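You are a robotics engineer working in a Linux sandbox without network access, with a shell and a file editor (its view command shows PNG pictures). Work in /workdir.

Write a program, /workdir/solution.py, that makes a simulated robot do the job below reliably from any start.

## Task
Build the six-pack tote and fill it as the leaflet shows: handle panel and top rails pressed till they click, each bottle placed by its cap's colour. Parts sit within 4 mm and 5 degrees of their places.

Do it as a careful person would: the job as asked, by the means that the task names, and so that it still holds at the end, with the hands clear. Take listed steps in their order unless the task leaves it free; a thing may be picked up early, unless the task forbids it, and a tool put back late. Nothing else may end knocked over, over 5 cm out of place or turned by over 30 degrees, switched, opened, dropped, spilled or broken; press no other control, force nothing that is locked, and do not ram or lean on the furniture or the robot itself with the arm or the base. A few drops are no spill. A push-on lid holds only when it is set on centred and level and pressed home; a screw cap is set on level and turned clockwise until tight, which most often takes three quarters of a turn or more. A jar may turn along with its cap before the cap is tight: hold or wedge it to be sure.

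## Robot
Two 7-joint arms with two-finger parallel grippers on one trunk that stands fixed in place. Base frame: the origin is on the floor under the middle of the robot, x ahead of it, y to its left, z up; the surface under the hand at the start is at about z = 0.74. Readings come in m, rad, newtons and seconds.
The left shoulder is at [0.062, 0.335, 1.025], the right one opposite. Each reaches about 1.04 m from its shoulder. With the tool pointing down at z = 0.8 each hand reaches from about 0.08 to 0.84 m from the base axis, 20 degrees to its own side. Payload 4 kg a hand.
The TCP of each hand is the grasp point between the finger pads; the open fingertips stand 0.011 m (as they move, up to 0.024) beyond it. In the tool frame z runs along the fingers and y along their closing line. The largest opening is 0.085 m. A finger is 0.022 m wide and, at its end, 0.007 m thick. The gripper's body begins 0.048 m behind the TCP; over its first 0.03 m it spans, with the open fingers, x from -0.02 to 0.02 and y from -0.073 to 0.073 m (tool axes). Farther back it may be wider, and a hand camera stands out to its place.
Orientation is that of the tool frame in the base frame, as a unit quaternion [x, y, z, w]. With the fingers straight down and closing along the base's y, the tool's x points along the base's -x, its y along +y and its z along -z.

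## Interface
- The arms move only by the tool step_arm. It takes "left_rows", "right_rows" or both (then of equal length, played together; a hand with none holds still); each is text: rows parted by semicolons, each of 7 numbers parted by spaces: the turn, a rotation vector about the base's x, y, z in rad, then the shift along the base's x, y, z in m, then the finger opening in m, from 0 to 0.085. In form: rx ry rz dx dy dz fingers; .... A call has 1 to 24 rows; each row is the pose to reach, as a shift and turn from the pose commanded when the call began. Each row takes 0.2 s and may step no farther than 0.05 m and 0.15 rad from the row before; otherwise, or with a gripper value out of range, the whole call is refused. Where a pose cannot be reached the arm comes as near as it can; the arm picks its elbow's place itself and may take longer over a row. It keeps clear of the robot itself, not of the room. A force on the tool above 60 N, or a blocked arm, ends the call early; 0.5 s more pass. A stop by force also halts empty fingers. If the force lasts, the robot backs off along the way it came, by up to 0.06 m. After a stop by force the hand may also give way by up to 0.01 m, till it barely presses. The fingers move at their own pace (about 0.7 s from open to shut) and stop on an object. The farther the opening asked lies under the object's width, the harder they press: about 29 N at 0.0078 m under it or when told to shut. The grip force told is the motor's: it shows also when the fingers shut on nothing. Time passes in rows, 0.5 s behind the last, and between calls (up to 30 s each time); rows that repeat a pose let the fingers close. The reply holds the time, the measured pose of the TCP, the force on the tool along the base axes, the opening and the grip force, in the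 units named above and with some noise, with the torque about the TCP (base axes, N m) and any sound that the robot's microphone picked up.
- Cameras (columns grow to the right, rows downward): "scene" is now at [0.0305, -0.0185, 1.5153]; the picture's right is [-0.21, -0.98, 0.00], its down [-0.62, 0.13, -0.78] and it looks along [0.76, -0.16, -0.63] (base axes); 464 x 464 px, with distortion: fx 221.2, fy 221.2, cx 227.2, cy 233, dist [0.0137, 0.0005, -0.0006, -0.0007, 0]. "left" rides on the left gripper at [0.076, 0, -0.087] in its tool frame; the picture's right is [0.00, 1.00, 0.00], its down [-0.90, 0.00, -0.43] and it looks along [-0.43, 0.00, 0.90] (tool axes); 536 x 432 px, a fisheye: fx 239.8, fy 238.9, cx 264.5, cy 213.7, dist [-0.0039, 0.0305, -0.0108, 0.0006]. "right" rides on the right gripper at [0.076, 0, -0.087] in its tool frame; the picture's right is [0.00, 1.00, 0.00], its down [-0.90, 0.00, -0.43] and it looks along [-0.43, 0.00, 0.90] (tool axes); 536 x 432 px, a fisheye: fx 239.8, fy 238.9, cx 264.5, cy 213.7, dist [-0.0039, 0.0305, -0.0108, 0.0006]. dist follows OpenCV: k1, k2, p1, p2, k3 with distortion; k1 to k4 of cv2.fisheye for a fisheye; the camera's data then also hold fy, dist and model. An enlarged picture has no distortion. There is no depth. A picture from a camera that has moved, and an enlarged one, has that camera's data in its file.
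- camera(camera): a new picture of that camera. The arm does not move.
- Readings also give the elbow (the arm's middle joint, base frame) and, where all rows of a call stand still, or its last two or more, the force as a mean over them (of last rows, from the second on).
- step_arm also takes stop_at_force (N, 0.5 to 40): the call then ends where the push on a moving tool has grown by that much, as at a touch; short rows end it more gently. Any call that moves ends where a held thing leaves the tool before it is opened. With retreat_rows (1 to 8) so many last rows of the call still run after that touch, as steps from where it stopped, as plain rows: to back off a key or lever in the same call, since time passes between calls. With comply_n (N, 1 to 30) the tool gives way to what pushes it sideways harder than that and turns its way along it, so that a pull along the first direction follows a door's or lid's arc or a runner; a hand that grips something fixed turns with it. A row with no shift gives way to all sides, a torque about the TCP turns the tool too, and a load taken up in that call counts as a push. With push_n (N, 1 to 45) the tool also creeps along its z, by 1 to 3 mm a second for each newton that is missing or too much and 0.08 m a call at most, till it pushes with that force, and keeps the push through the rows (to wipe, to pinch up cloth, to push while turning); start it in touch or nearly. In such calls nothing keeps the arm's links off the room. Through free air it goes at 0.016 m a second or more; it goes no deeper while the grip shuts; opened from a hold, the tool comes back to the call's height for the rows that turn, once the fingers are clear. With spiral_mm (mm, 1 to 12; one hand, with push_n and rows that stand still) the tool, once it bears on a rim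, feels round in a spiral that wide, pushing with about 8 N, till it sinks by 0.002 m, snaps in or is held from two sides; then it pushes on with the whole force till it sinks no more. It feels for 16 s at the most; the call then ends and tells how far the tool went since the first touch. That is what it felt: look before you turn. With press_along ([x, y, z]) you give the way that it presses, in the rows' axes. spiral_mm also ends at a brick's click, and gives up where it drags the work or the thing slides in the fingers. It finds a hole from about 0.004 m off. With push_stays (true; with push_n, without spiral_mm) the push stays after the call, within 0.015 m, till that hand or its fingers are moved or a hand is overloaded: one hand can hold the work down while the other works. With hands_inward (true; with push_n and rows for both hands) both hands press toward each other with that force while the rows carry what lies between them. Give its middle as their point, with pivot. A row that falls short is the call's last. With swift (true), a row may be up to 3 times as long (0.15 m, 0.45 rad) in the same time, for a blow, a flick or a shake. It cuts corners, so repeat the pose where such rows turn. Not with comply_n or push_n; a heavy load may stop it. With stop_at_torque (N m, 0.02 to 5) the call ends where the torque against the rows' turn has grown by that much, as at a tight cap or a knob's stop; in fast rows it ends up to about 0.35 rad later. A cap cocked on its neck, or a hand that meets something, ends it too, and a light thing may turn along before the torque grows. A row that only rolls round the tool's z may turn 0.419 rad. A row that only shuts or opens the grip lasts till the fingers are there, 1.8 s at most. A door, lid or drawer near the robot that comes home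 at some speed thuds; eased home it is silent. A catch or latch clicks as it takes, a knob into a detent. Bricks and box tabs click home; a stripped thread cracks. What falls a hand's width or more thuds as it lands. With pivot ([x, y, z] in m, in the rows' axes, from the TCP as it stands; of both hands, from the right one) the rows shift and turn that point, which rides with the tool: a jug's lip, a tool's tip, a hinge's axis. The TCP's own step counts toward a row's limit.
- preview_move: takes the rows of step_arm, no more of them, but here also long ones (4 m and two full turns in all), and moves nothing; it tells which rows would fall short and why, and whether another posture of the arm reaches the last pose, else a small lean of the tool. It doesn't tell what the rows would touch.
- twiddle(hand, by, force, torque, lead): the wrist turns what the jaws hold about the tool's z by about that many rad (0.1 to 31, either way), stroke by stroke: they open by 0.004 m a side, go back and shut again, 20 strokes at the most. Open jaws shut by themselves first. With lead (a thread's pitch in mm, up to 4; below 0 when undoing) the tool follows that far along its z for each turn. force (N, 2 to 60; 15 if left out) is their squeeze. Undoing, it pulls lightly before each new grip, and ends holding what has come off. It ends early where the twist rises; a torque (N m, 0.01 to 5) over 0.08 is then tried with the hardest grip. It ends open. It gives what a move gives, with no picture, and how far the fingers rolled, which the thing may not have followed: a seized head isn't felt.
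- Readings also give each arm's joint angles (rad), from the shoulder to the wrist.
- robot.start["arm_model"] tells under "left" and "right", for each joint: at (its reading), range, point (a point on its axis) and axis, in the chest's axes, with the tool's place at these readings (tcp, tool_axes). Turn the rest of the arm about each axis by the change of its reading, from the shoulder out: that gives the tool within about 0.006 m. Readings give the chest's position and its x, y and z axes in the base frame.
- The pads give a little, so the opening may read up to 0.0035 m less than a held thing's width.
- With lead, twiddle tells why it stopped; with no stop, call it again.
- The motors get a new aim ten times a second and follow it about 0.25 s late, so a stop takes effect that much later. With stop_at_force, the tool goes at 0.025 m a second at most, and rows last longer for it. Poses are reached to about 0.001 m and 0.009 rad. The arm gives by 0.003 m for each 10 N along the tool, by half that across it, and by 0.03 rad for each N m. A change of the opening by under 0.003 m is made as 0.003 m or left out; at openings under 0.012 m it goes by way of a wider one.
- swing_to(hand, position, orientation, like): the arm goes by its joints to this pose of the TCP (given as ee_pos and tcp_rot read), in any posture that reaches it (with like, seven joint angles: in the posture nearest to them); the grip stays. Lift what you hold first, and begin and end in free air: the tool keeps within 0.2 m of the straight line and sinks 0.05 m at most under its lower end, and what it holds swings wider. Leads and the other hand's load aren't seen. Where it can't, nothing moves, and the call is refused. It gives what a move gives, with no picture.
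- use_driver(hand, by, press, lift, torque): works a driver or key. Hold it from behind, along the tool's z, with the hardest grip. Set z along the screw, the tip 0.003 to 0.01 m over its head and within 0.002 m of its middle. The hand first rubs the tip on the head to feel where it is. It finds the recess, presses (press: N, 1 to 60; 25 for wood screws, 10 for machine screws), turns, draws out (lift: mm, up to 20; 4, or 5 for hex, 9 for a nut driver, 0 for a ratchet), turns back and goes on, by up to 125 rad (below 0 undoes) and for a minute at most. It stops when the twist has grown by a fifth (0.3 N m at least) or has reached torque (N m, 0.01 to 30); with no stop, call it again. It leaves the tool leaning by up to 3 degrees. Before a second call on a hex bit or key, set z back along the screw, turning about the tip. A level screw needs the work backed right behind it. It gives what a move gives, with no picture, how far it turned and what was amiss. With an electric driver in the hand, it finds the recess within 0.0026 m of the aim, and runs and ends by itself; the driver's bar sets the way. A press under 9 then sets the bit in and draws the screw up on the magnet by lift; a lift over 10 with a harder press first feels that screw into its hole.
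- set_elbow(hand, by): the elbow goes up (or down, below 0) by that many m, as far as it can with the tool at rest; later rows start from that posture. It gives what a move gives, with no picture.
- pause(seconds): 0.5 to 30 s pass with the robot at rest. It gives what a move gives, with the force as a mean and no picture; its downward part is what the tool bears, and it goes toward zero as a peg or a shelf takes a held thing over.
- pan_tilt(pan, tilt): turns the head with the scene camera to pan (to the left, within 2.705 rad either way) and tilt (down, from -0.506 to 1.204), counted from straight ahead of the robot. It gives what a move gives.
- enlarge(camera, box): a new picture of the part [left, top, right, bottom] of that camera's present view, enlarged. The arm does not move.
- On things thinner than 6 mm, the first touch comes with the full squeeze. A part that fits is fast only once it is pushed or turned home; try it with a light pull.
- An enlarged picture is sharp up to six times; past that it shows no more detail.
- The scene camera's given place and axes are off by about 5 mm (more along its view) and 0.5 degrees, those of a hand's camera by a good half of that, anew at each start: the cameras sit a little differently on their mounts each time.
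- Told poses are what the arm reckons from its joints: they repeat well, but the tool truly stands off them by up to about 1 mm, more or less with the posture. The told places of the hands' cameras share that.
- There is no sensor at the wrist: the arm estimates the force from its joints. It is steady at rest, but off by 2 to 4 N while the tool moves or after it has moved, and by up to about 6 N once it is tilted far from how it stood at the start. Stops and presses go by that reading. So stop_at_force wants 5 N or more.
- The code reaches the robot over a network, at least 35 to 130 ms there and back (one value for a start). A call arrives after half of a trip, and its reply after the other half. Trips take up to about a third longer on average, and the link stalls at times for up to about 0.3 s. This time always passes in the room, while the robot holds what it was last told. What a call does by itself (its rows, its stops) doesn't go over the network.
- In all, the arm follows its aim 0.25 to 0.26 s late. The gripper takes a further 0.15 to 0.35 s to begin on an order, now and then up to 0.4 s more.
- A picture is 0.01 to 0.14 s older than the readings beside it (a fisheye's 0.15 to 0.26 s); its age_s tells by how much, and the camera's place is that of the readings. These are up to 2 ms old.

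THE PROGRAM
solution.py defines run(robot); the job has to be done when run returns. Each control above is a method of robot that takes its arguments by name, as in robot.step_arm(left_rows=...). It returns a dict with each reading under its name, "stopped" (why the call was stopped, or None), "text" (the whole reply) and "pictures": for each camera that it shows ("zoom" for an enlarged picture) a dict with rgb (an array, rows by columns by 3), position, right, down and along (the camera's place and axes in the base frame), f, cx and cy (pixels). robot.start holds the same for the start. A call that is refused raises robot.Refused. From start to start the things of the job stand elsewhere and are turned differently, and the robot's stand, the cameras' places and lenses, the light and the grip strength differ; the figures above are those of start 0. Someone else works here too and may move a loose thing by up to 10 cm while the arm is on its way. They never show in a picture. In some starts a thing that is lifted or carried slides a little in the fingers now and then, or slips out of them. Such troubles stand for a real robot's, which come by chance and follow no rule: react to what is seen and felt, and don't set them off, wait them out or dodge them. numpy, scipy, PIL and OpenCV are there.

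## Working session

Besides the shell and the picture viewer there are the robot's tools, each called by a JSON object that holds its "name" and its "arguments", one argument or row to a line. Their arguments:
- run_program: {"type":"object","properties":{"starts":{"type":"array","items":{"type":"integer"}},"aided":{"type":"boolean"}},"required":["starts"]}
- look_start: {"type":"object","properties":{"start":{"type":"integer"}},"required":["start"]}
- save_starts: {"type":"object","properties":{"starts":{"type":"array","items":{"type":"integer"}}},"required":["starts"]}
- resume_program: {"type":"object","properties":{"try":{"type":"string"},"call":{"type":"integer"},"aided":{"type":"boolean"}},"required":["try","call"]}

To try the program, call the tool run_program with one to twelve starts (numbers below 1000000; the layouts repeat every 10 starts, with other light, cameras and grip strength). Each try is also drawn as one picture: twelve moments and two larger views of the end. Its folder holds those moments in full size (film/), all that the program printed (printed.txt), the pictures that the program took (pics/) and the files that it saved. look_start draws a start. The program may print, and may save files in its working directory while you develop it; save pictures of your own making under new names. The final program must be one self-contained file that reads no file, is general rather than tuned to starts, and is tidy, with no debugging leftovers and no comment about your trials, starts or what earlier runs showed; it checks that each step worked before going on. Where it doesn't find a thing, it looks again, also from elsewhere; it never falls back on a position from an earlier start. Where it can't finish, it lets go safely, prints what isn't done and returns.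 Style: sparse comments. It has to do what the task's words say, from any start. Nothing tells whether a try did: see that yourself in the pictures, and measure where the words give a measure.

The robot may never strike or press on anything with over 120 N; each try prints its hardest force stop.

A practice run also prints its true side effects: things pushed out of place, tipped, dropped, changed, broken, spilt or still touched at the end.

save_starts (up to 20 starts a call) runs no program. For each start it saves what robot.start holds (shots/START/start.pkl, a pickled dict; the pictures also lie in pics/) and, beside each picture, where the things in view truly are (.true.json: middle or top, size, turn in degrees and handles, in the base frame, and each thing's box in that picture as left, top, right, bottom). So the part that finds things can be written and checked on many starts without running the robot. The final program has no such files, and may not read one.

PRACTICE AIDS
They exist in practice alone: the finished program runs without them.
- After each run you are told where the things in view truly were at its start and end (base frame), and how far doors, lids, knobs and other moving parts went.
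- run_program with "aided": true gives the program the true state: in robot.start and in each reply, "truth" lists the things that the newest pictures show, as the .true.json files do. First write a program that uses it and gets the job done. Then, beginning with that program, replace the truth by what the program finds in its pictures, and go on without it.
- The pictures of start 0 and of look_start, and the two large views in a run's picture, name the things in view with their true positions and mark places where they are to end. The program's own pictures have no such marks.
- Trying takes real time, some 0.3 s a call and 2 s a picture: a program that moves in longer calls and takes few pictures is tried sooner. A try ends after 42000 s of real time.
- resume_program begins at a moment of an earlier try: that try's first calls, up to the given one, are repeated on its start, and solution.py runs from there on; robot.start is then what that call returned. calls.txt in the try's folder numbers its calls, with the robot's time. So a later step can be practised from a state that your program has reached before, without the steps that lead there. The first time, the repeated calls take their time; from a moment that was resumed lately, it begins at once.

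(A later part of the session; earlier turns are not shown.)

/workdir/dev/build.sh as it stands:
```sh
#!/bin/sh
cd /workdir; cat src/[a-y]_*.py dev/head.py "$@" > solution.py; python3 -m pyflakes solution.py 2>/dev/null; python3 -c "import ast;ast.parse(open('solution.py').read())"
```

```bash
cd /workdir && ls && ls src dev && wc -l src/*.py dev/*.py m1.py 2>/dev/null; cat dev/b.sh; cat /tmp/ed.py
```

```text
dev
pics
runs
shots
solution.py
src
src_v19
start0
dev:
b.sh
b1.py
b2.py
b3.py
b4.py
b5.py
base0.py
build.sh
ex1.py
ex2.py
ex3.py
ex4.py
ex5.py
ex6.py
ex7.py
f.py
head.py
inj.py
kin0.py
m1.pkl
m1.py
m2.py
meas.py
mont.py
n.sh
off.py
q.py
r1.py
r2.py
r3.py
r4.py
rep.py
t1.py
t2.py
top.py

src:
a_geom.py
b_shapes.py
c_vision.py
c_x_fallen.py
d_arm.py
e_eyes.py
f_plan.py
g_bench.py
h_job.py
   111 src/a_geom.py
   291 src/b_shapes.py
   324 src/c_vision.py
   110 src/c_x_fallen.py
   171 src/d_arm.py
    62 src/e_eyes.py
   281 src/f_plan.py
   343 src/g_bench.py
   766 src/h_job.py
    13 dev/b1.py
    23 dev/b2.py
    25 dev/b3.py
    21 dev/b4.py
    14 dev/b5.py
    43 dev/base0.py
    32 dev/ex1.py
    51 dev/ex2.py
    85 dev/ex3.py
    28 dev/ex4.py
    23 dev/ex5.py
    20 dev/ex6.py
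     4 dev/ex7.py
     8 dev/f.py
    54 dev/head.py
    30 dev/inj.py
    25 dev/kin0.py
    44 dev/m1.py
    51 dev/m2.py
    23 dev/meas.py
    15 dev/mont.py
    32 dev/off.py
     9 dev/q.py
    24 dev/r1.py
    22 dev/r2.py
    20 dev/r3.py
    13 dev/r4.py
    35 dev/rep.py
    25 dev/t1.py
    14 dev/t2.py
    47 dev/top.py
  3332 total
#!/bin/sh
# b.sh RESUME LAST [extra files]
cd /workdir; R="$1"; L="$2"; shift; shift
sed "1s|.*|RESUME, LAST = $R, $L|" dev/m1.py > /tmp/m1x.py; dev/build.sh /tmp/m1x.py "$@"
def sub(f,a,b):
    f='/workdir/src/'+f; s=open(f).read(); assert s.count(a)==1,(f,a,s.count(a)); open(f,'w').write(s.replace(a,b))
def cut(f,a,z,b):
    f='/workdir/src/'+f; s=open(f).read(); assert s.count(a)==1,(f,a,s.count(a)); i=s.index(a); j=s.index(z,i+1) if z else len(s); open(f,'w').write(s[:i]+b+s[j:])
```

```bash
cd /workdir && cat src/a_geom.py src/b_shapes.py
```

```text
"""Builds the six-pack tote shown on the leaflet and fills it with the six bottles."""
import math
from collections import namedtuple
from contextlib import suppress
from functools import cache, cached_property
from heapq import heappop, heappush, merge
from itertools import chain, count, islice, product

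import cv2
import numpy as np
from numpy.linalg import inv
from scipy.optimize import least_squares
from scipy.spatial import ConvexHull
from scipy.spatial.transform import Rotation

MM = 0.001
DEG = np.pi / 180
UP = np.array([0.0, 0.0, 1.0])
HANDS = ("left", "right")


class Trouble(Exception):
    """A step did not work out."""


class Dropped(Trouble):
    def __init__(self, arm):
        super().__init__(f"the {arm.load.name} has slipped out of the fingers")
        self.arm = arm


# ---------------------------------------------------------------- poses

def pose(p=(0, 0, 0), R=None):
    T = np.eye(4)
    T[:3, 3] = p
    if R is not None:
        T[:3, :3] = R
    return T


def about(axis, angle):
    c, s = math.cos(angle), math.sin(angle)
    return np.array((((1, 0, 0), (0, c, -s), (0, s, c)), ((c, 0, s), (0, 1, 0), (-s, 0, c)), ((c, -s, 0), (s, c, 0), (0, 0, 1)))[axis])


def turn(axis, degrees):
    return about("xyz".index(axis), degrees * DEG)


def flat(x, y, z, yaw=0.0):
    return pose((x, y, z), turn("z", yaw))


def apply(T, points):
    return np.asarray(points) @ T[:3, :3].T + T[:3, 3]


def shifted(T, by):
    return pose(T[:3, 3] + by, T[:3, :3])


def tilted(T, point, degrees, axis="y"):
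    """T turned about one of its own points."""
    return T @ pose(point, turn(axis, degrees)) @ pose(-np.asarray(point))


def nudged(T, d):
    """T shifted by d[:3] and turned by d[3:] about its origin, in its own axes."""
    return T @ pose(d[:3], Rotation.from_rotvec(d[3:]).as_matrix())


def offset(A, B):
    """The nudge that takes A to B."""
    D = inv(A) @ B
    return np.r_[D[:3, 3], Rotation.from_matrix(D[:3, :3]).as_rotvec()]


def apart(A, B):
    """Distance in mm and angle in degrees between two poses."""
    d = offset(A, B)
    return np.linalg.norm(d[:3]) / MM, np.linalg.norm(d[3:]) / DEG


def between(A, B, s):
    rot = Rotation.from_matrix(B[:3, :3] @ A[:3, :3].T).as_rotvec()
    return pose(A[:3, 3] + s * (B[:3, 3] - A[:3, 3]), Rotation.from_rotvec(s * rot).as_matrix() @ A[:3, :3])


def yaw_of(T):
    return np.arctan2(T[1, 0], T[0, 0]) / DEG


def wrap(degrees, period=360):
    return (degrees + period / 2) % period - period / 2


def unit(v):
    return v / (np.linalg.norm(v, axis=-1, keepdims=True) + 1e-12)


def pointing(heading, lean, roll=0.0):
    """Tool axes with the fingers leaning from straight down toward heading, camera on top."""
    return turn("z", heading) @ turn("y", -lean) @ np.diag([1.0, -1.0, -1.0]) @ turn("z", roll)


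def spread(x, y, z, rx, ry, rz):
    """Standard deviations of a pose, given in mm and degrees."""
    return np.array([x * MM, y * MM, z * MM, rx * DEG, ry * DEG, rz * DEG])


# ---------------------------------------------------------------- shapes (drawn in mm)

class Shape:
    """Convex solids for hiding and bumping, and the edges that a camera sees."""

    def __init__(self, colour=None):
        self.colour = colour
        self.solids, self.corners, self.edges = [], [], []
        self.profile = None

    def solid(self, points):
        points = np.array(points, float) * MM
        planes = ConvexHull(points).equations
        self.solids.append(planes[np.unique(planes.round(5), axis=0, return_index=True)[1]])
        self.corners.append(points)
        return self

    def block(self, xs, ys, zs):
        return self.solid([(x, y, z) for x in xs for y in ys for z in zs])

    def slab(self, outline, half):
        return self.solid([(x, y, z) for x, z in outline for y in (-half, half)])

    def edge(self, a, b, normal, other):
        self.edges.append([np.array(a) * MM, np.array(b) * MM, normal, other])

    def prism(self, outline, ends, axis, faces=(True, True), sides=True):
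        """Edges of an anticlockwise outline drawn out along y (axis 1) or z (axis 2)."""
        def lift(p, w):
            return np.insert(np.array(p, float), axis, w)

        outline = np.array(outline, float)
        steps = np.roll(outline, -1, 0) - outline
        normals = unit(np.c_[steps[:, 1], -steps[:, 0]])
        for i, (a, step, n) in enumerate(zip(outline, steps, normals)):
            for w, sign, wanted in zip(ends, (-1, 1), faces):
                if wanted and np.linalg.norm(step) > 3:
                    self.edge(lift(a, w), lift(a + step, w), lift(n, 0), lift((0, 0), sign))
            if sides and n @ normals[i - 1] < 0.8:
                self.edge(lift(a, ends[0]), lift(a, ends[1]), lift(n, 0), lift(normals[i - 1], 0))
        return self

    def slot(self, x, y, half_x, half_y, z):
        return self.prism(rectangle(half_x, half_y, x, y)[::-1], (z, z), 2, (False, True), False)

    @cached_property
    def hull(self):
        return np.vstack(self.corners)

    @cached_property
    def box(self):
        return np.array(list(product(*zip(self.hull.min(0), self.hull.max(0)))))

    @cached_property
    def ball(self):
        middle = (self.hull.min(0) + self.hull.max(0)) / 2
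        return middle, np.linalg.norm(self.hull - middle, axis=1).max()

    def holds(self, points):
        return np.any([(points @ planes[:, :3].T + planes[:, 3] < 0).all(1) for planes in self.solids], 0)

    @cached_property
    def wires(self):
        """Points along the edges of the solids."""
        points = []
        for corners, planes in zip(self.corners, self.solids):
            on = (np.abs(corners @ planes[:, :3].T + planes[:, 3]) < 1e-5).astype(int)
            for i, j in zip(*np.nonzero(np.triu(on @ on.T >= 2, 1))):
                count = int(np.linalg.norm(corners[i] - corners[j]) / (12 * MM)) + 2
                points.append(np.linspace(corners[i], corners[j], count))
        return np.unique(np.vstack(points).round(5), axis=0)

    @cached_property
    def skin(self):
        """Points spread over the surface, and their outward normals, each as long as the area it stands for."""
        low, size = self.hull.min(0), np.ptp(self.hull, axis=0)
        counts = np.ceil(size / np.sqrt(size @ np.roll(size, 1) / 100)).astype(int)
        cells = low + size * (np.array(list(np.ndindex(*counts))) + 0.5) / counts
        points, normals = [], []
        for axis, way in product(range(3), (-1, 1)):
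            out, layer = way * np.eye(3)[axis], cells[cells[:, axis] == cells[0, axis]]
            eye = self.ball[0] + 1000 * out
            share = cast(eye, layer, [(self, np.eye(4))])[0]
            on = np.isfinite(share)
            points += list(eye + share[on, None] * (layer[on] - eye))
            normals += [out * np.prod(np.delete(size / counts, axis))] * on.sum()
        return np.array(points), np.array(normals)

    @cached_property
    def flips(self):
        """The half turns after which the shape looks the same, and those after which it does not."""
        middle, found = self.ball[0], ([np.eye(4)], [])
        for axis in "xyz":
            T = pose(middle, turn(axis, 180)) @ pose(-middle)
            found[int(np.linalg.norm(apply(T, self.hull)[:, None] - self.hull, axis=2).min(1).max() > MM)].append(T)
        return found

    @property
    def unlike(self):
        """One of each of the ways round that are easily mistaken for one another."""
        _, thickness, height = np.ptp(self.hull, axis=0)
        on_its_side = [tilted(np.eye(4), self.ball[0], 90, "x")] * int(height < 2 * thickness)
        return [np.eye(4)] + self.flips[1][:4 // len(self.flips[0]) - 1] + on_its_side


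def rectangle(half_x, half_y, x=0, y=0):
    return [(x - half_x, y - half_y), (x + half_x, y - half_y), (x + half_x, y + half_y), (x - half_x, y + half_y)]


def mirrored(right_half):
    return list(right_half) + [(-x, z) for x, z in reversed(right_half)]


TONGUE, WALL, SLAT_HEIGHT, RAIL_HEIGHT, FLOOR_HEIGHT = 11.5, 96, 32, 12, 16
END_AT, DIVIDER_AT, SLAT_AT, TENON_AT = 108, 35, 71, 36
BOTTLE_HEIGHT = 228


def floor_shape():
    s = Shape("wood").block((-84, 84), (-124, 124), (-FLOOR_HEIGHT, 0))
    s.prism(rectangle(84, 124), (-FLOOR_HEIGHT, 0), 2).slot(0, 0, 4.5, 22.7, 0)
    for side in (-1, 1):
        s.slot(0, side * END_AT, 60.8, 6.5, 0).slot(0, side * DIVIDER_AT, 50.7, 3.5, 0)
    return s


def end_shape():
    s = Shape("wood").block((-82, 82), (-6, 6), (0, WALL)).block((-60, 60), (-6, 6), (-TONGUE, 0))
    section = [(-82, -6), (82, -6), (82, 6)]
    for x, half in ((SLAT_AT, 3.5), (0, 4.5), (-SLAT_AT, 3.5)):
        section += [(x + half, 6), (x + half, 0), (x - half, 0), (x - half, 6)]
    s.prism(section + [(-82, 6)], (0, WALL), 2, (False, True))
    for x, side in ((-71, -1), (71, 1)):
        s.edge((x - 11, -6, 0), (x + 11, -6, 0), (0, -1, 0), (0, 0, -1))
        s.block((side * TENON_AT - 10, side * TENON_AT + 10), (-6, 0), (WALL, WALL + 9))
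        s.prism(rectangle(10, 3, side * TENON_AT, -3), (WALL, WALL + 9), 2, (False, True))
    return s.prism(rectangle(60, 6), (1.5 - TONGUE, 0), 2, (True, False))


def divider_shape():
    s = Shape("wood").block((-67.5, 67.5), (-3, 3), (0, 35)).block((-50, 50), (-3, 3), (-TONGUE, 0))
    for side in (-1, 1):
        s.slab([(side * x, z) for x, z in ((4.5, 35), (67.5, 35), (67.5, 66), (63.5, 70), (7.5, 70), (4.5, 66))], 3)
    half = [(50, 1.2 - TONGUE), (50, 0), (67.5, 0), (67.5, 66), (63.5, 70), (7.5, 70), (4.5, 66), (4.5, 35)]
    return s.prism(mirrored(half), (-3, 3), 1)


def handle_shape():
    s = Shape("green").block((-22, 22), (-4, 4), (-TONGUE, 0)).block((-107.5, 107.5), (-4, 4), (35.5, 95))
    s.block((-31.5, 31.5), (-4, 4), (0, 36)).slab(mirrored([(90, 95), (62.5, 158)]), 4)
    s.slab(mirrored([(59.5, 184), (58, 195), (48, 205)]), 4)
    for side in (-1, 1):
        s.block((side * 38.5, side * 107.5), (-4, 4), (0, 36))
        s.slab([(side * x, z) for x, z in ((43, 158), (62, 158), (59.5, 184), (43, 184))], 4)
    half = [(22, 0.7 - TONGUE), (22, 0), (28.5, 0), (31.5, 4), (31.5, 35.5), (38.5, 35.5), (38.5, 4), (41.5, 0),
            (107.5, 0), (107.5, 95), (90, 95), (62, 159), (58, 195), (48, 205)]
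    s.prism(mirrored(half), (-4, 4), 1)
    for z, facing in ((158, 1), (184, -1)):
        for y in (-4, 4):
            s.edge((-30, y, z), (30, y, z), (0, 0, facing), (0, np.sign(y), 0))
    return s


def bar_shape(colour, half_x, half_y, height):
    s = Shape(colour).block((-half_x, half_x), (-half_y, half_y), (0, height))
    return s.prism(rectangle(half_x, half_y), (0, height), 2)


def rail_shape():
    s = bar_shape("green", 82, 9, RAIL_HEIGHT)
    for side in (-1, 1):
        s.slot(side * TENON_AT, 0, 10.6, 3.6, RAIL_HEIGHT)
    return s


def round_shape(colour, profile):
    s = Shape(colour)
    s.profile = np.array(profile) * MM
    for ends in zip(profile[:-1], profile[1:]):
        s.solid([(r * np.cos(a), r * np.sin(a), z) for r, z in ends for a in np.arange(12) * np.pi / 6])
    return s


@cache
def bottle_pieces(colour):
    """Foot, label, shoulder, neck label, neck and cap."""
    bands = [(None, [(30.3, 0), (30.3, 30)]), (colour, [(30.5, 30), (30.5, 110)]),
             ("glass", [(30.3, 110), (30.3, 122), (15, 175)]), (colour, [(15.3, 175), (14, 200)]),
             ("glass", [(13.7, 200), (12.7, 222)]), ("cap", [(16, 222), (13.5, BOTTLE_HEIGHT)])]
    return [(round_shape(*band), np.eye(4)) for band in bands]


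FLOOR, END, DIVIDER, HANDLE = floor_shape(), end_shape(), divider_shape(), handle_shape()
PLAIN_SLAT, NAME_SLAT = bar_shape("wood", 107.5, 3, SLAT_HEIGHT), bar_shape("green", 107.5, 3, SLAT_HEIGHT)
RAIL = rail_shape()
LEANING = pose(R=turn("y", 31) @ turn("z", 90))
LEAFLET = [(bar_shape("paper", 210, 2, 297), LEANING)]
LEAFLET_FOOT = [(bar_shape("paper", 210, 2, 50), LEANING), (Shape("table").block((-35, 0), (-210, 210), (-1, 0)), np.eye(4))]
PANEL_RACK, SLAT_RACK = bar_shape("rack", 80, 95, 18), bar_shape("rack", 60, 100, 16)


def fingertip(opening):
    """How far the fingers reach past the TCP, in mm as the opening."""
    return np.sqrt(57.5 ** 2 - (opening / 2 - 5.5) ** 2) - 33


@cache
def gripper_shape(opening):
    """The hand in its tool frame at this opening in mm."""
    half, tip = opening / 2, fingertip(opening)
    elbow, elbow_z = 61.5 + 0.63 * half - 0.0075 * half ** 2, -66 - 0.4 * half
    s = Shape()
    for side in (-1, 1):
        def piece(x, outline):
            s.solid([(sx * x, side * y, z) for y, z in outline for sx in (-1, 1)])

        piece(11, rectangle(3.5, 19, half + 3.5, tip - 19))
        piece(8, rectangle(6.3, 17, half + 6.3, tip - 23))
        piece(14, [(half + 2, tip - 38), (half + 13, tip - 38), (half + 31, tip - 44), (half + 34, tip - 50),
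                   (half + 2, tip - 53)])
        piece(19, [(half + 2, tip - 41), (half + 14, tip - 41), (20, -80), (7, -80)])
        piece(16, [(half + 22, tip - 50), (half + 34, tip - 46), (elbow, elbow_z + 5), (elbow, elbow_z - 4),
                   (elbow - 10, elbow_z - 6)])
        piece(12, [(elbow - 20, elbow_z + 12), (elbow - 8, elbow_z - 6), (35, -90), (25, -75)])
    s.solid([(x, side * y, z) for x in (-20, 20) for side in (-1, 1) for y, z in ((20, -48), (42, -78), (38, -100))])
    ring = np.arange(10) * np.pi / 5
    s.solid([(r * np.cos(a), r * np.sin(a), z) for r, z in ((39, -98), (42, -200), (48, -310)) for a in ring])
    return s.block((-56, -30), (-17, 17), (-122, -82)).block((36, 87), (-46, 46), (-177, -130))


CAMERA = Shape().slab([(66, -94), (90, -82), (103, -105), (78, -118), (38, -128)], 17)


def hand_at(T, width):
    return [(gripper_shape(int(round(width / MM))), T), (CAMERA, T)]


def cast(eye, points, pieces, grow=0.0):
    """For rays from the eye through the points: at what share of the way each first meets a piece, and which."""
    first, which = np.full(len(points), np.inf), np.full(len(points), -1)
    for i, (shape, T) in enumerate(pieces):
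        back = inv(T)
        start = apply(back, eye)
        rays = apply(back, points) - start
        middle, radius = shape.ball
        near = np.flatnonzero(np.linalg.norm(np.cross(unit(rays), middle - start), axis=1) < radius + grow)
        for planes in shape.solids if len(near) else ():
            rate = rays[near] @ planes[:, :3].T
            rate[np.abs(rate) < 1e-12] = 1e-12
            reach = (grow - planes[:, :3] @ start - planes[:, 3]) / rate
            enter = np.where(rate < 0, reach, 0).max(1)
            hit = (enter < np.where(rate > 0, reach, np.inf).min(1)) & (enter < first[near]) & (enter > 0)
            first[near[hit]], which[near[hit]] = enter[hit], i
    return first, which


def hidden(eye, points, pieces, grow):
    return cast(eye, points, pieces, grow)[0] < 1


def boxes(pieces):
    """The lowest and the highest coordinates of each piece."""
    poses = np.reshape([T for _, T in pieces], (-1, 4, 4))
    corners = np.reshape([shape.box for shape, _ in pieces], (-1, 8, 3)) @ poses[:, :3, :3].transpose(0, 2, 1) + poses[:, None, :3, 3]
    return corners.min(1), corners.max(1)


def gap(moving, standing, most=0.03):
    """About how far two sets of pieces stay apart, up to most."""
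    least, (lows, highs) = most, boxes(standing)
    for a, low, high in zip(moving, *boxes(moving)):
        for i in np.flatnonzero(((low < highs + least) & (lows < high + least)).all(1)):
            for (wired, A), (solid, B) in ((a, standing[i]), (standing[i], a)):
                points = apply(inv(B) @ A, wired.wires)
                points = points[((points > solid.box[0] - max(least, 0)) & (points < solid.box[-1] + max(least, 0))).all(1)]
                for planes in solid.solids if len(points) else ():
                    least = min(least, (points @ planes[:, :3].T + planes[:, 3]).max(1).min())
    return least


def leeway(points, way, pieces):
    """How far those points that are clear of a piece can go along a way before one is well inside it."""
    free = np.inf
    for shape, T in pieces:
        for planes in shape.solids:
            heights = apply(inv(T), points) @ planes[:, :3].T + planes[:, 3]
            rate = planes[:, :3] @ (way @ T[:3, :3]) + 1e-12
            reach = (-2.4 * MM - heights[heights.max(1) > MM]) / rate
            enter, leave = reach[:, rate < 0].max(1), reach[:, rate > 0].min(1)
            free = min(free, enter[(enter > 0) & (enter < leave)].min(initial=np.inf))
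    return free
```

```bash
cd /workdir && cat src/c_vision.py src/c_x_fallen.py
```

```text
# ---------------------------------------------------------------- pictures and edge fitting

# Each material's span of red over green, green over blue and brightness, as logarithms.
ANY = (-9, -8, 8, 9)
COLOURS = {"wood": ((0.0, 0.08, 0.7, 0.9), (0.1, 0.22, 0.9, 1.2), (2.8, 3.3, 8, 9)),
           "rack": ((0.08, 0.18, 0.7, 0.9), (0.0, 0.08, 0.5, 0.7), (2.0, 2.6, 4.5, 4.9)),
           "green": ((-9, -8, -0.3, -0.15), (0.0, 0.1, 8, 9), (1.8, 2.3, 4.6, 4.9)),
           "yellow": ((-0.1, 0.0, 0.3, 0.45), (0.5, 0.75, 8, 9), (3.0, 3.4, 8, 9)),
           "red": ((0.6, 0.85, 8, 9), (-0.4, -0.2, 0.3, 0.5), (2.6, 3.0, 8, 9)),
           "blue": ((-9, -8, -0.45, -0.3), (-9, -8, -0.28, -0.16), (2.8, 3.2, 8, 9)),
           "glass": ((-0.15, 0.0, 8, 9), ANY, (-9, -8, 3.5, 4.0)),
           "table": ((-0.45, -0.32, -0.1, -0.02), (-0.26, -0.18, 0.04, 0.12), (3.3, 3.8, 8, 9)),
           "paper": ((-0.04, 0.0, 0.16, 0.22), (-0.06, -0.02, 0.16, 0.24), (4.2, 4.5, 8, 9))}
CAPS = ("yellow", "red", "blue")


class View:
    """A picture with the place of its camera."""

    def __init__(self, picture, camera, mount=np.zeros(6), white=np.ones(3), blockers=()):
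        self.picture, self.camera, self.white, self.blockers = picture, camera, white, list(blockers)
        axes = np.array([picture["right"], picture["down"], picture["along"]]).T
        self.told = pose(picture["position"], Rotation.from_matrix(axes).as_matrix())
        self.T = nudged(self.told, mount)
        self.f = np.array([picture["f"], picture.get("fy", picture["f"])])
        self.centre = np.array([picture["cx"], picture["cy"]])
        self.image = cv2.GaussianBlur(picture["rgb"].astype(np.float32), (0, 0), 0.6)
        self.size = np.array(self.image.shape[1::-1])

    def pixels(self, local):
        x, y, z = np.moveaxis(local, -1, 0)
        model, k = self.picture.get("model"), self.picture.get("dist")
        if model == "fisheye":
            r = np.hypot(x, y) + 1e-12
            t = np.arctan2(r, z)
            scale = t * (1 + k[0] * t ** 2 + k[1] * t ** 4 + k[2] * t ** 6 + k[3] * t ** 8) / r
            scale = np.where(t < 1.05, scale, 1e3 / r)
        else:
            scale = 1 / np.maximum(z, 1e-4)
            if model == "radial":
                r2 = np.minimum((x * x + y * y) * scale ** 2, 9)
                scale = scale * (1 + k[0] * r2 + k[1] * r2 ** 2)
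        return np.stack([x * scale, y * scale], -1) * self.f + self.centre

    def project(self, points):
        return self.pixels(apply(inv(self.T), points))

    def rays(self, pixels):
        xy = (np.asarray(pixels, float) - self.centre) / self.f
        if self.picture.get("model") == "fisheye":
            slopes = np.tan(np.linspace(1e-6, 1.04, 100))
            marks = (self.pixels(np.c_[slopes, 0 * slopes, np.ones(100)])[:, 0] - self.centre[0]) / self.f[0]
            xy *= np.interp(np.linalg.norm(xy, axis=-1, keepdims=True), marks, slopes / marks)
        return unit(np.concatenate([xy, np.ones_like(xy[..., :1])], -1) @ self.T[:3, :3].T)

    def inside(self, pixels, margin=3):
        return ((pixels > margin) & (pixels < self.size - 1 - margin)).all(-1)

    def colours(self, pixels, image=None):
        grid = pixels.reshape(len(pixels), -1, 2).astype(np.float32)
        image = self.image if image is None else image
        out = np.concatenate([cv2.remap(image, part, None, cv2.INTER_LINEAR, borderMode=cv2.BORDER_REPLICATE)
                              for part in np.array_split(grid, len(grid) // 30000 + 1)])
        return out.reshape(pixels.shape[:-1] + image.shape[2:])

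    def likeness(self, rgb, colour):
        """From 0 to 1, how much these pixel values look like a material."""
        r, g, b = np.moveaxis(np.log(np.maximum(rgb, 0) / self.white + 4), -1, 0)
        out = np.ones(rgb.shape[:-1], np.float32)
        for value, (rise, top, end, fall) in zip((r - g, g - b, (r + g + b) / 3), COLOURS.get(colour, ())):
            out *= np.clip(np.minimum((value - rise) / (top - rise), (fall - value) / (fall - end)), 0, 1)
        return out

    def cover(self, pieces):
        """The pixels on which these pieces lie."""
        mask = np.zeros(self.image.shape[:2], np.uint8)
        for shape, T in pieces:
            for corners in shape.corners:
                pixels = self.project(apply(T, corners))
                pixels = pixels[(np.abs(pixels) < 5000).all(1)]
                if len(pixels) > 2:
                    cv2.fillConvexPoly(mask, cv2.convexHull(pixels.round().astype(np.int32)), 1)
        return mask > 0


class Body:
    """Shapes that move as one, with a pose and how far that may be off."""

    def __init__(self, pieces, T, doubt=None):
        self.pieces = [(pieces, np.eye(4))] if isinstance(pieces, Shape) else pieces
        self.T, self.doubt = T.copy(), doubt
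        self.support, self.seen, self.error = 0.0, 0, doubt

    def placed(self, T=None):
        return [(shape, (self.T if T is None else T) @ t) for shape, t in self.pieces]

    def corners(self):
        return np.vstack([apply(T, shape.hull) for shape, T in self.placed()])


def round_samples(shape, eye):
    """Points on the outline and the rims of a label or a cap; glass mirrors too much to be of use."""
    rows = []
    if shape.colour not in (None, "glass"):
        (r0, z0), (r1, z1) = shape.profile
        slope = (r1 - r0) / (z1 - z0)
        for z in np.arange(z0 + 4 * MM, z1 - 3 * MM, 4 * MM):
            r = r0 + slope * (z - z0)
            cosine = (r + slope * (eye[2] - z)) / np.hypot(eye[0], eye[1])
            if abs(cosine) < 0.9:
                for a in np.arctan2(eye[1], eye[0]) + np.arccos(cosine) * np.array([-1, 1]):
                    out = about(2, a)[:, 0]
                    rows.append([r * out + z * UP, unit(slope * out + UP), -out])
        for (r, z, way), a in product(((r0, z0, 1), (r1, z1, -1)), np.arange(30) * np.pi / 15):
            out = about(2, a)[:, 0]
            point = r * out + z * UP
            if unit(out - slope * UP) @ unit(eye - point) > 0.15:
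                rows.append([point, np.cross(UP, out), way * unit(slope * out + UP)])
            elif shape.colour == "cap" and way < 0 and unit(eye - point)[2] > 0.15:
                rows.append([point, np.cross(UP, out), -out])
    return np.array(rows).reshape(-1, 3, 3).transpose(1, 0, 2)


def outline_samples(shape, T, view, spacing):
    """Points on the edges of a shape that face the camera: place, direction, and the way into the shape."""
    eye = apply(inv(T), view.T[:3, 3])
    if shape.profile is not None:
        points, along, inward = round_samples(shape, eye)
        return apply(T, points), along @ T[:3, :3].T, inward @ T[:3, :3].T
    a, b, first, second = np.array(shape.edges).transpose(1, 0, 2)
    sight = unit(eye - (a + b) / 2)
    facing = np.maximum((first * sight).sum(1), (second * sight).sum(1)) > 0.02
    a, b, inward = a[facing], b[facing], -unit(first + second)[facing]
    length = np.linalg.norm(view.project(apply(T, a)) - view.project(apply(T, b)), axis=1)
    count = np.minimum(np.minimum(length / spacing, np.linalg.norm(b - a, axis=1) / (2 * MM)) + 0.5, 40).astype(int)
    index = np.repeat(np.arange(len(a)), count)
    share = (np.arange(len(index)) - np.repeat(np.cumsum(count) - count, count) + 0.5) / count[index]
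    points = a[index] + (0.03 + 0.94 * share[:, None]) * (b - a)[index]
    return apply(T, points), unit(b - a)[index] @ T[:3, :3].T, inward[index] @ T[:3, :3].T


class Edges:
    """The visible edge points of a body in a view, and the steps in the picture near each."""
    STEP, PEAKS = 0.5, 6

    def __init__(self, body, view, obstacles, reach, spacing):
        found = [(*outline_samples(shape, T, view, spacing), shape.colour) for shape, T in body.placed()]
        points, along, inward = (np.vstack([f[i] for f in found]) for i in range(3))
        colour = np.concatenate([[str(f[3])] * len(f[0]) for f in found])
        eye = view.T[:3, 3]
        keep = view.inside(view.project(points), 5)
        keep[keep] = ~hidden(eye, points[keep] - 0.5 * MM * inward[keep], obstacles, -0.4 * MM)
        keep[keep] = ~hidden(eye, points[keep], view.blockers, 2.5 * MM)
        self.points, along, inward, colour = points[keep], along[keep], inward[keep], colour[keep]
        self.body, self.view, self.count = body, view, int(keep.sum())
        if not self.count:
            return
        self.pixels = view.project(self.points)
        tangent = unit(view.project(self.points + 1e-4 * along) - self.pixels)
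        self.normal = tangent[:, ::-1] * (1, -1)
        self.normal *= np.where(((view.project(self.points + 1e-4 * inward) - self.pixels) * self.normal).sum(1) > 0,
                                -1, 1)[:, None]
        pull = np.stack([((view.project(self.points + 1e-5 * e) - self.pixels) * self.normal).sum(1) / 1e-5
                         for e in np.eye(3)], 1)
        self.scale = np.linalg.norm(pull, axis=1) * MM
        self.by_body, self.by_view = self.lever(pull, body.T), -self.lever(pull, view.T)
        self.find_steps(tangent, colour, min(reach * np.median(self.scale) + 3, 45))

    def lever(self, pull, T):
        return np.c_[pull @ T[:3, :3], np.cross(self.points - T[:3, 3], pull) @ T[:3, :3]]

    def find_steps(self, tangent, colour, reach):
        marks = np.arange(-int(reach / self.STEP) - 4, int(reach / self.STEP) + 5) * self.STEP
        line = self.pixels[:, None] + marks[:, None] * self.normal[:, None]
        rgb = np.mean([self.view.colours(line + s * tangent[:, None]) for s in (-2, -1, 0, 1, 2)], 0)
        rise = np.linalg.norm(rgb[:, 2:] - rgb[:, :-2], axis=2)
        left, middle, right = rise[:, 2:-4], rise[:, 3:-3], rise[:, 4:-2]
        place = marks[4:-4] + self.STEP * (left - right) / np.minimum(2 * (left + right - 2 * middle), -1e-6)
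        strength = np.maximum(middle / (rgb[:, 4:-4].mean(2) + 40) - 0.015, 0)
        strength = strength / (strength + 0.06) * ((middle > left) & (middle >= right))
        for name in set(colour):
            rows = colour == name
            likeness = np.maximum(self.view.likeness(rgb[rows, :-8], name), self.view.likeness(rgb[rows, 2:-6], name))
            strength[rows] *= np.interp(likeness, (0, 1), (0.4 if name in CAPS else 0.1, 1))
        best = np.argsort(-strength, axis=1)[:, :self.PEAKS]
        self.strength = np.take_along_axis(strength, best, 1)
        self.steps = np.where(self.strength > 0, np.take_along_axis(place, best, 1), 1e3)


def fit(views, bodies, others=(), reach=(4.0, 1.5, 1.0), view_doubt=None, spacing=7.0):
    """Moves the bodies (and, given a doubt, the cameras) till their edges lie on those in the views.

    Each entry of reach is one round and tells how far, in mm, it searches.
    """
    movers = list(bodies) + (list(views) if view_doubt is not None else [])
    doubt = np.concatenate([b.doubt for b in bodies] + [view_doubt] * (len(movers) - len(bodies)))
    first = [m.T.copy() for m in movers]
    rng = np.random.default_rng(0)
    for distance in reach:
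        obstacles = [piece for b in bodies for piece in b.placed()] + list(others)
        sets = [Edges(b, v, obstacles, distance, spacing * (1.5 if distance > 3 else 1)) for v in views for b in bodies]
        sets = [e for e in sets if e.count]
        if not sets:
            break
        J = np.zeros((sum(e.count for e in sets), len(doubt)))
        owner = np.concatenate([[bodies.index(e.body)] * e.count for e in sets])
        row = 0
        for e in sets:
            for mover, block in ((e.body, e.by_body), (e.view, e.by_view)):
                if mover in movers:
                    J[row:row + e.count, 6 * movers.index(mover):][:, :6] = block
            row += e.count
        J *= doubt
        steps, strength, scale = (np.concatenate([getattr(e, key) for e in sets]) for key in ("steps", "strength", "scale"))
        fine = np.hypot(0.6, 0.3 * scale)
        moved = np.concatenate([offset(a, m.T) for a, m in zip(first, movers)]) / doubt

        def score(x, blur):
            near = strength * np.exp(-0.5 * ((steps - (J @ x)[:, None]) / blur[:, None]) ** 2)
            return near.max(1).sum() - 2 * np.sum((x + moved) ** 2)

        def climb(x, blurs):
            for blur in blurs:
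                for _ in range(3):
                    miss = steps - (J @ x)[:, None]
                    near = strength ** 2 * np.exp(-0.5 * (miss / blur[:, None]) ** 2)
                    near /= near.sum(1, keepdims=True) + 0.1
                    weight = 0.25 * near.sum(1) / blur ** 2
                    H = J.T @ (J * weight[:, None]) + np.eye(len(x))
                    x = x + np.linalg.solve(H, J.T @ (0.25 * (near * miss).sum(1) / blur ** 2) - x - moved)
            return x, H

        wide = np.hypot(fine, 0.25 * distance * scale)
        starts = [np.zeros(len(doubt))]
        if distance > 2:
            guesses = rng.normal(size=(600, len(doubt)))
            guesses *= np.minimum(1, distance * rng.uniform(0.3, 1, 600) / np.abs(guesses @ J.T / scale).max(1))[:, None]
            starts += sorted(guesses, key=lambda x: -score(x, wide))[:8]
        results = [climb(x, (wide, (wide + fine) / 2, fine)) for x in starts] + [climb(starts[0], (fine, fine))]
        x, H = max(results, key=lambda r: score(r[0], fine))
        error = np.sqrt(np.diag(np.linalg.inv(H))) * doubt
        hit = (np.minimum(strength / 0.4, 1) * (np.abs(steps - (J @ x)[:, None]) < 1.5 * fine[:, None])).max(1)
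        for i, mover in enumerate(movers):
            mover.T = nudged(mover.T, (x * doubt)[6 * i:6 * i + 6])
            if i < len(bodies):
                mover.seen, mover.error = int((owner == i).sum()), error[6 * i:6 * i + 6]
                mover.support = hit[owner == i].sum() / max(mover.seen, 1)
    return bodies


def stencil(pieces, view, count):
    """Points that a view shows of some pieces, by colour, and a fringe of points beside them."""
    local = apply(inv(view.T), np.vstack([apply(T, shape.hull) for shape, T in pieces]))
    depth = local[:, 2].mean()
    across = local[:, :2] / np.maximum(local[:, 2:], 0.3 * depth) * depth
    low, high = across.min(0) - 0.015, across.max(0) + 0.015
    step = np.sqrt(np.prod(high - low) / 3000)
    u, v = np.meshgrid(np.arange(low[0], high[0], step), np.arange(low[1], high[1], step))
    eye, through = view.T[:3, 3], apply(view.T, np.c_[u.ravel(), v.ravel(), np.full(u.size, depth)])
    share, which = cast(eye, through, pieces)
    on = which >= 0
    distance = cv2.distanceTransform((~on).reshape(u.shape).astype(np.uint8), cv2.DIST_L2, 3).ravel() * step
    rng = np.random.default_rng(0)
    picks, fringe = rng.permutation(np.flatnonzero(on))[:count], (distance > 0.003) & (distance < 0.012)
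    colours = np.array([str(shape.colour) for shape, _ in pieces])[which[picks]]
    points = eye + share[picks, None] * (through[picks] - eye)
    return {c: points[colours == c] for c in sorted(set(colours)) if c in COLOURS}, rng.permutation(through[fringe])[:count // 2]


def search(body, view, places, yaws, others=()):
    """Slides and turns a body to where its colours best match the view; tells how well, from 0 to 1."""
    names = {shape.colour for shape, _ in body.pieces} & set(COLOURS)
    sharp = {c: view.likeness(view.image, c) for c in names}
    sharp["fringe"] = np.max([sharp[c] for c in names - {"table"}], 0)
    unknown = view.cover(list(others) + view.blockers)
    for image in sharp.values():
        image[unknown] = 0.2
    per_metre = view.f[0] / np.linalg.norm(body.T[:3, 3] - view.T[:3, 3])
    lying = flat(0, 0, 0, -yaw_of(body.T)) @ pose(body.T[2, 3] * UP, body.T[:3, :3])

    def best(places, yaws, blur, count, keep):
        maps = {c: np.pad(cv2.GaussianBlur(m, (0, 0), blur * per_metre), 1) for c, m in sharp.items()}
        middle, found = places.mean(0), []
        moves = (np.c_[places - middle, np.zeros(len(places))] @ view.T[:3, :3]).astype(np.float32)

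        def total(points, colour):
            local = apply(inv(view.T), points).astype(np.float32) + moves[:, None]
            return view.colours(view.pixels(local) + 1, maps[colour]).sum(1)

        for yaw in yaws:
            T = flat(*middle, 0, yaw) @ lying
            inner, fringe = stencil([(shape, T @ t) for shape, t in body.pieces], view, count)
            scores = sum(total(p, c) for c, p in inner.items()) / sum(map(len, inner.values()))
            scores = scores - 0.5 * total(fringe, "fringe") / len(fringe)
            found += [(scores[i], places[i], yaw) for i in np.argsort(-scores)[:keep]]
        return sorted(found, key=lambda f: -f[0])

    def distinct(found, count, distance, angle):
        leads = []
        for _, place, yaw in found:
            if all(np.linalg.norm(place - p) > distance or abs(wrap(yaw - a)) > angle for p, a in leads):
                leads.append((place, yaw))
                if len(leads) == count:
                    break
        return leads

    def refine(place, yaw):
        for step in (0.007, 0.005, 0.002):
            turns = np.arange(-2, 3) * step * 450 if len(yaws) > 1 else np.zeros(1)
            score, place, yaw = best(grid(place, 3 * step, step), yaw + turns, step / 2, 400, 1)[0]
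        return score, place, yaw

    spots = distinct(best(places, yaws[::2], 0.009, 120, 60), 3, 0.07, 360)
    leads = sorted((f for place, _ in spots for f in best(grid(place, 0.048, 0.008), yaws, 0.005, 200, 3)), key=lambda f: -f[0])
    score, place, yaw = max((refine(*lead) for lead in distinct(leads, 4, 0.02, 10)), key=lambda f: f[0])
    body.T = flat(*place, 0, yaw) @ lying
    return score


def grid(middle, reach, step):
    marks = np.arange(-round(reach / step), round(reach / step) + 1) * step
    return np.array(list(product(marks, marks))) + middle[:2]


# ---------------------------------------------------------------- finding a part that has fallen

def sample(image, pixels, outside):
    return cv2.remap(image, pixels.astype(np.float32), None, cv2.INTER_NEAREST, borderValue=outside)


class Relief:
    """A map of the height of whatever stands on the table."""
    CORNER, CELL, SIZE = np.array([0.3, -1.0]), 0.003, (340, 600)

    def __init__(self, pieces, level):
        cells = np.dstack(np.meshgrid(*map(np.arange, self.SIZE))).reshape(-1, 2)
        sky = np.array([0.7, 0, 1000])
        share = cast(sky, np.c_[self.CORNER + self.CELL * cells, np.full(len(cells), level)], pieces)[0]
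        self.level = level
        self.heights = (sky[2] + np.minimum(share, 1) * (level - sky[2])).reshape(self.SIZE[::-1]).astype(np.float32)

    def rise(self, points):
        """How far each set of points has to go up to rest on the relief."""
        return (sample(self.heights, (points[..., :2] - self.CORNER) / self.CELL, self.level) - points[..., 2]).max(1)


class Clues:
    """How much each pixel of an enlarged view speaks for or against a part of some colour."""

    def __init__(self, view, colour, known, earlier=None, vacated=()):
        self.view, self.eye = view, view.T[:3, 3]
        rays = view.rays(np.dstack(np.meshgrid(*map(np.arange, view.size)))[::2, ::2])
        pieces = known + view.blockers
        depth, which = (a.reshape(rays.shape[:2]) for a in cast(self.eye, self.eye + rays.reshape(-1, 3), pieces))
        same = np.array([shape.colour not in ("table", "green" if colour == "wood" else "wood") for shape, _ in pieces] + [True])

        def grown(mask, by):
            return cv2.resize(cv2.dilate(mask.astype(np.uint8), np.ones((by, by))), view.size.tolist()) > 0

        like = 2 * view.likeness(view.image, colour) - 1
        self.votes = np.where(grown(same[which], 3), np.minimum(like, 0), like)
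        if earlier:
            low, high = (shrink(earlier.image, np.ones((2, 2))) for shrink in (cv2.erode, cv2.dilate))
            change = np.maximum(low - view.image, view.image - high).max(2) / view.white.mean()
            self.votes = np.where(grown(view.cover(vacated), 11), self.votes, np.minimum(like, np.interp(change, (3, 12), (-0.4, 1))))
        self.votes[view.cover(view.blockers)] = 0
        self.depth = cv2.resize(np.minimum(depth, 9).astype(np.float32), view.size.tolist(), interpolation=cv2.INTER_NEAREST)
        self.range = np.median(depth[depth < 9]) if (depth < 9).any() else 1
        sure = cv2.GaussianBlur(self.votes, (0, 0), 1.5)[::2, ::2] > 0.3
        self.spots = self.eye + rays[sure] * np.minimum(depth, 1.2 * self.range)[sure, None]

    def rate(self, points, normals, blur):
        """The area of clues that each set of surface points covers."""
        votes = cv2.GaussianBlur(self.votes.astype(np.float32), (0, 0), blur * self.view.f[0] / self.range)
        out = points - self.eye.astype(np.float32)
        distance = np.linalg.norm(out, axis=2)
        pixels = self.view.pixels(out @ self.view.T[:3, :3].astype(np.float32))
        facing = np.maximum(-(normals * out).sum(2), 0) * (distance < sample(self.depth, pixels, 0) + 0.008)
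        return (sample(votes, pixels, 0) * facing / distance ** 3).sum(1) * self.range ** 2


def coverage(shape, clues, poses):
    poses = np.array(poses)
    points, normals = (v @ poses[:, :3, :3].transpose(0, 2, 1) for v in shape.skin)
    return sum(c.rate(points + poses[:, None, :3, 3], normals, 2 * MM) for c in clues)


def landings(shape, T, relief):
    """Poses of a part that has dropped straight down from T and leans more or less to one side."""
    poses = [tilted(T, (0, 0, shape.hull[:, 2].min()), lean, "x") for lean in (0, -10, 10, -22, 22, -35, 35)]
    return [shifted(T, relief.rise(apply(T, shape.skin[0] * (0.95, 0, 1))[None])[0] * UP) for T in poses]


def rummage(shape, clues, relief, rng, likely, count=6):
    """Some poses, the best first, in which a part rests on the relief and covers the clues."""
    spots, middle = np.vstack([c.spots for c in clues]), shape.ball[0]
    skin = [v.astype(np.float32) for v in (shape.skin[0] - middle, shape.skin[1])]
    if not len(spots):
        return []

    def rate(R, places, blur):
        points, normals = (v @ R.as_matrix().transpose(0, 2, 1).astype(np.float32) for v in skin)
        places = places * (1, 1, 0)
        places[:, 2] = relief.rise(points * (0.96, 0.96, 1) + places[:, None])
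        return sum(c.rate(points + places[:, None].astype(np.float32), normals, blur) for c in clues), places

    def jolt(n, yaw, tilt):
        tilts = rng.normal(size=(n, 3)) * (1, 1, 0) * tilt * (rng.random((n, 1)) < 0.5)
        return Rotation.from_rotvec(tilts * DEG) * Rotation.from_rotvec(rng.normal(size=(n, 1)) * yaw * DEG * UP)

    n = 6000
    sides = np.array([turn("x", 90), turn("x", -90)] * 4 + [turn(*way) for way in (("x", 0), ("x", 180), ("y", 90), ("y", -90))])
    seeds = np.array(likely)[rng.integers(len(likely), size=n // 2)]
    R = Rotation.concatenate([jolt(3 * n, 360, 25) * Rotation.from_matrix(sides[rng.integers(len(sides), size=3 * n)]),
                              jolt(len(seeds), 12, 8) * Rotation.from_matrix(seeds[:, :3, :3])])
    places = np.vstack([spots[rng.integers(len(spots), size=3 * n)], seeds[:, :3] @ np.r_[middle, 1]])
    places += 0.02 * rng.normal(size=places.shape)
    scores = rate(R, places, 0.01)[0]
    for keep, step in ((600, 14), (400, 10), (200, 8), (200, 6), (120, 4), (80, 3), (60, 2), (60, 1.5), (40, 1)):
        parents, children = np.repeat(np.argsort(-scores)[:keep], n // keep), n // keep
        moves = np.arange(len(parents))[:, None] % children > 0
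        R = jolt(len(parents), step * moves, step * moves) * R[parents]
        scores, places = rate(R, places[parents] + step * MM * moves * rng.normal(size=(len(parents), 3)), (1 + step / 2) * MM)
        best = scores.reshape(keep, -1).argmax(1) + np.arange(keep) * children
        R, places, scores = R[best], places[best], scores[best]
    found = []
    for i in np.argsort(-scores):
        T = pose(places[i], R[i].as_matrix()) @ pose(-middle)
        if all(np.linalg.norm(apply(T @ flip, shape.hull) - apply(other, shape.hull), axis=1).max() > 0.015
               for other in found for flip in sum(shape.flips, [])):
            found.append(T)
    return found[:count]
```

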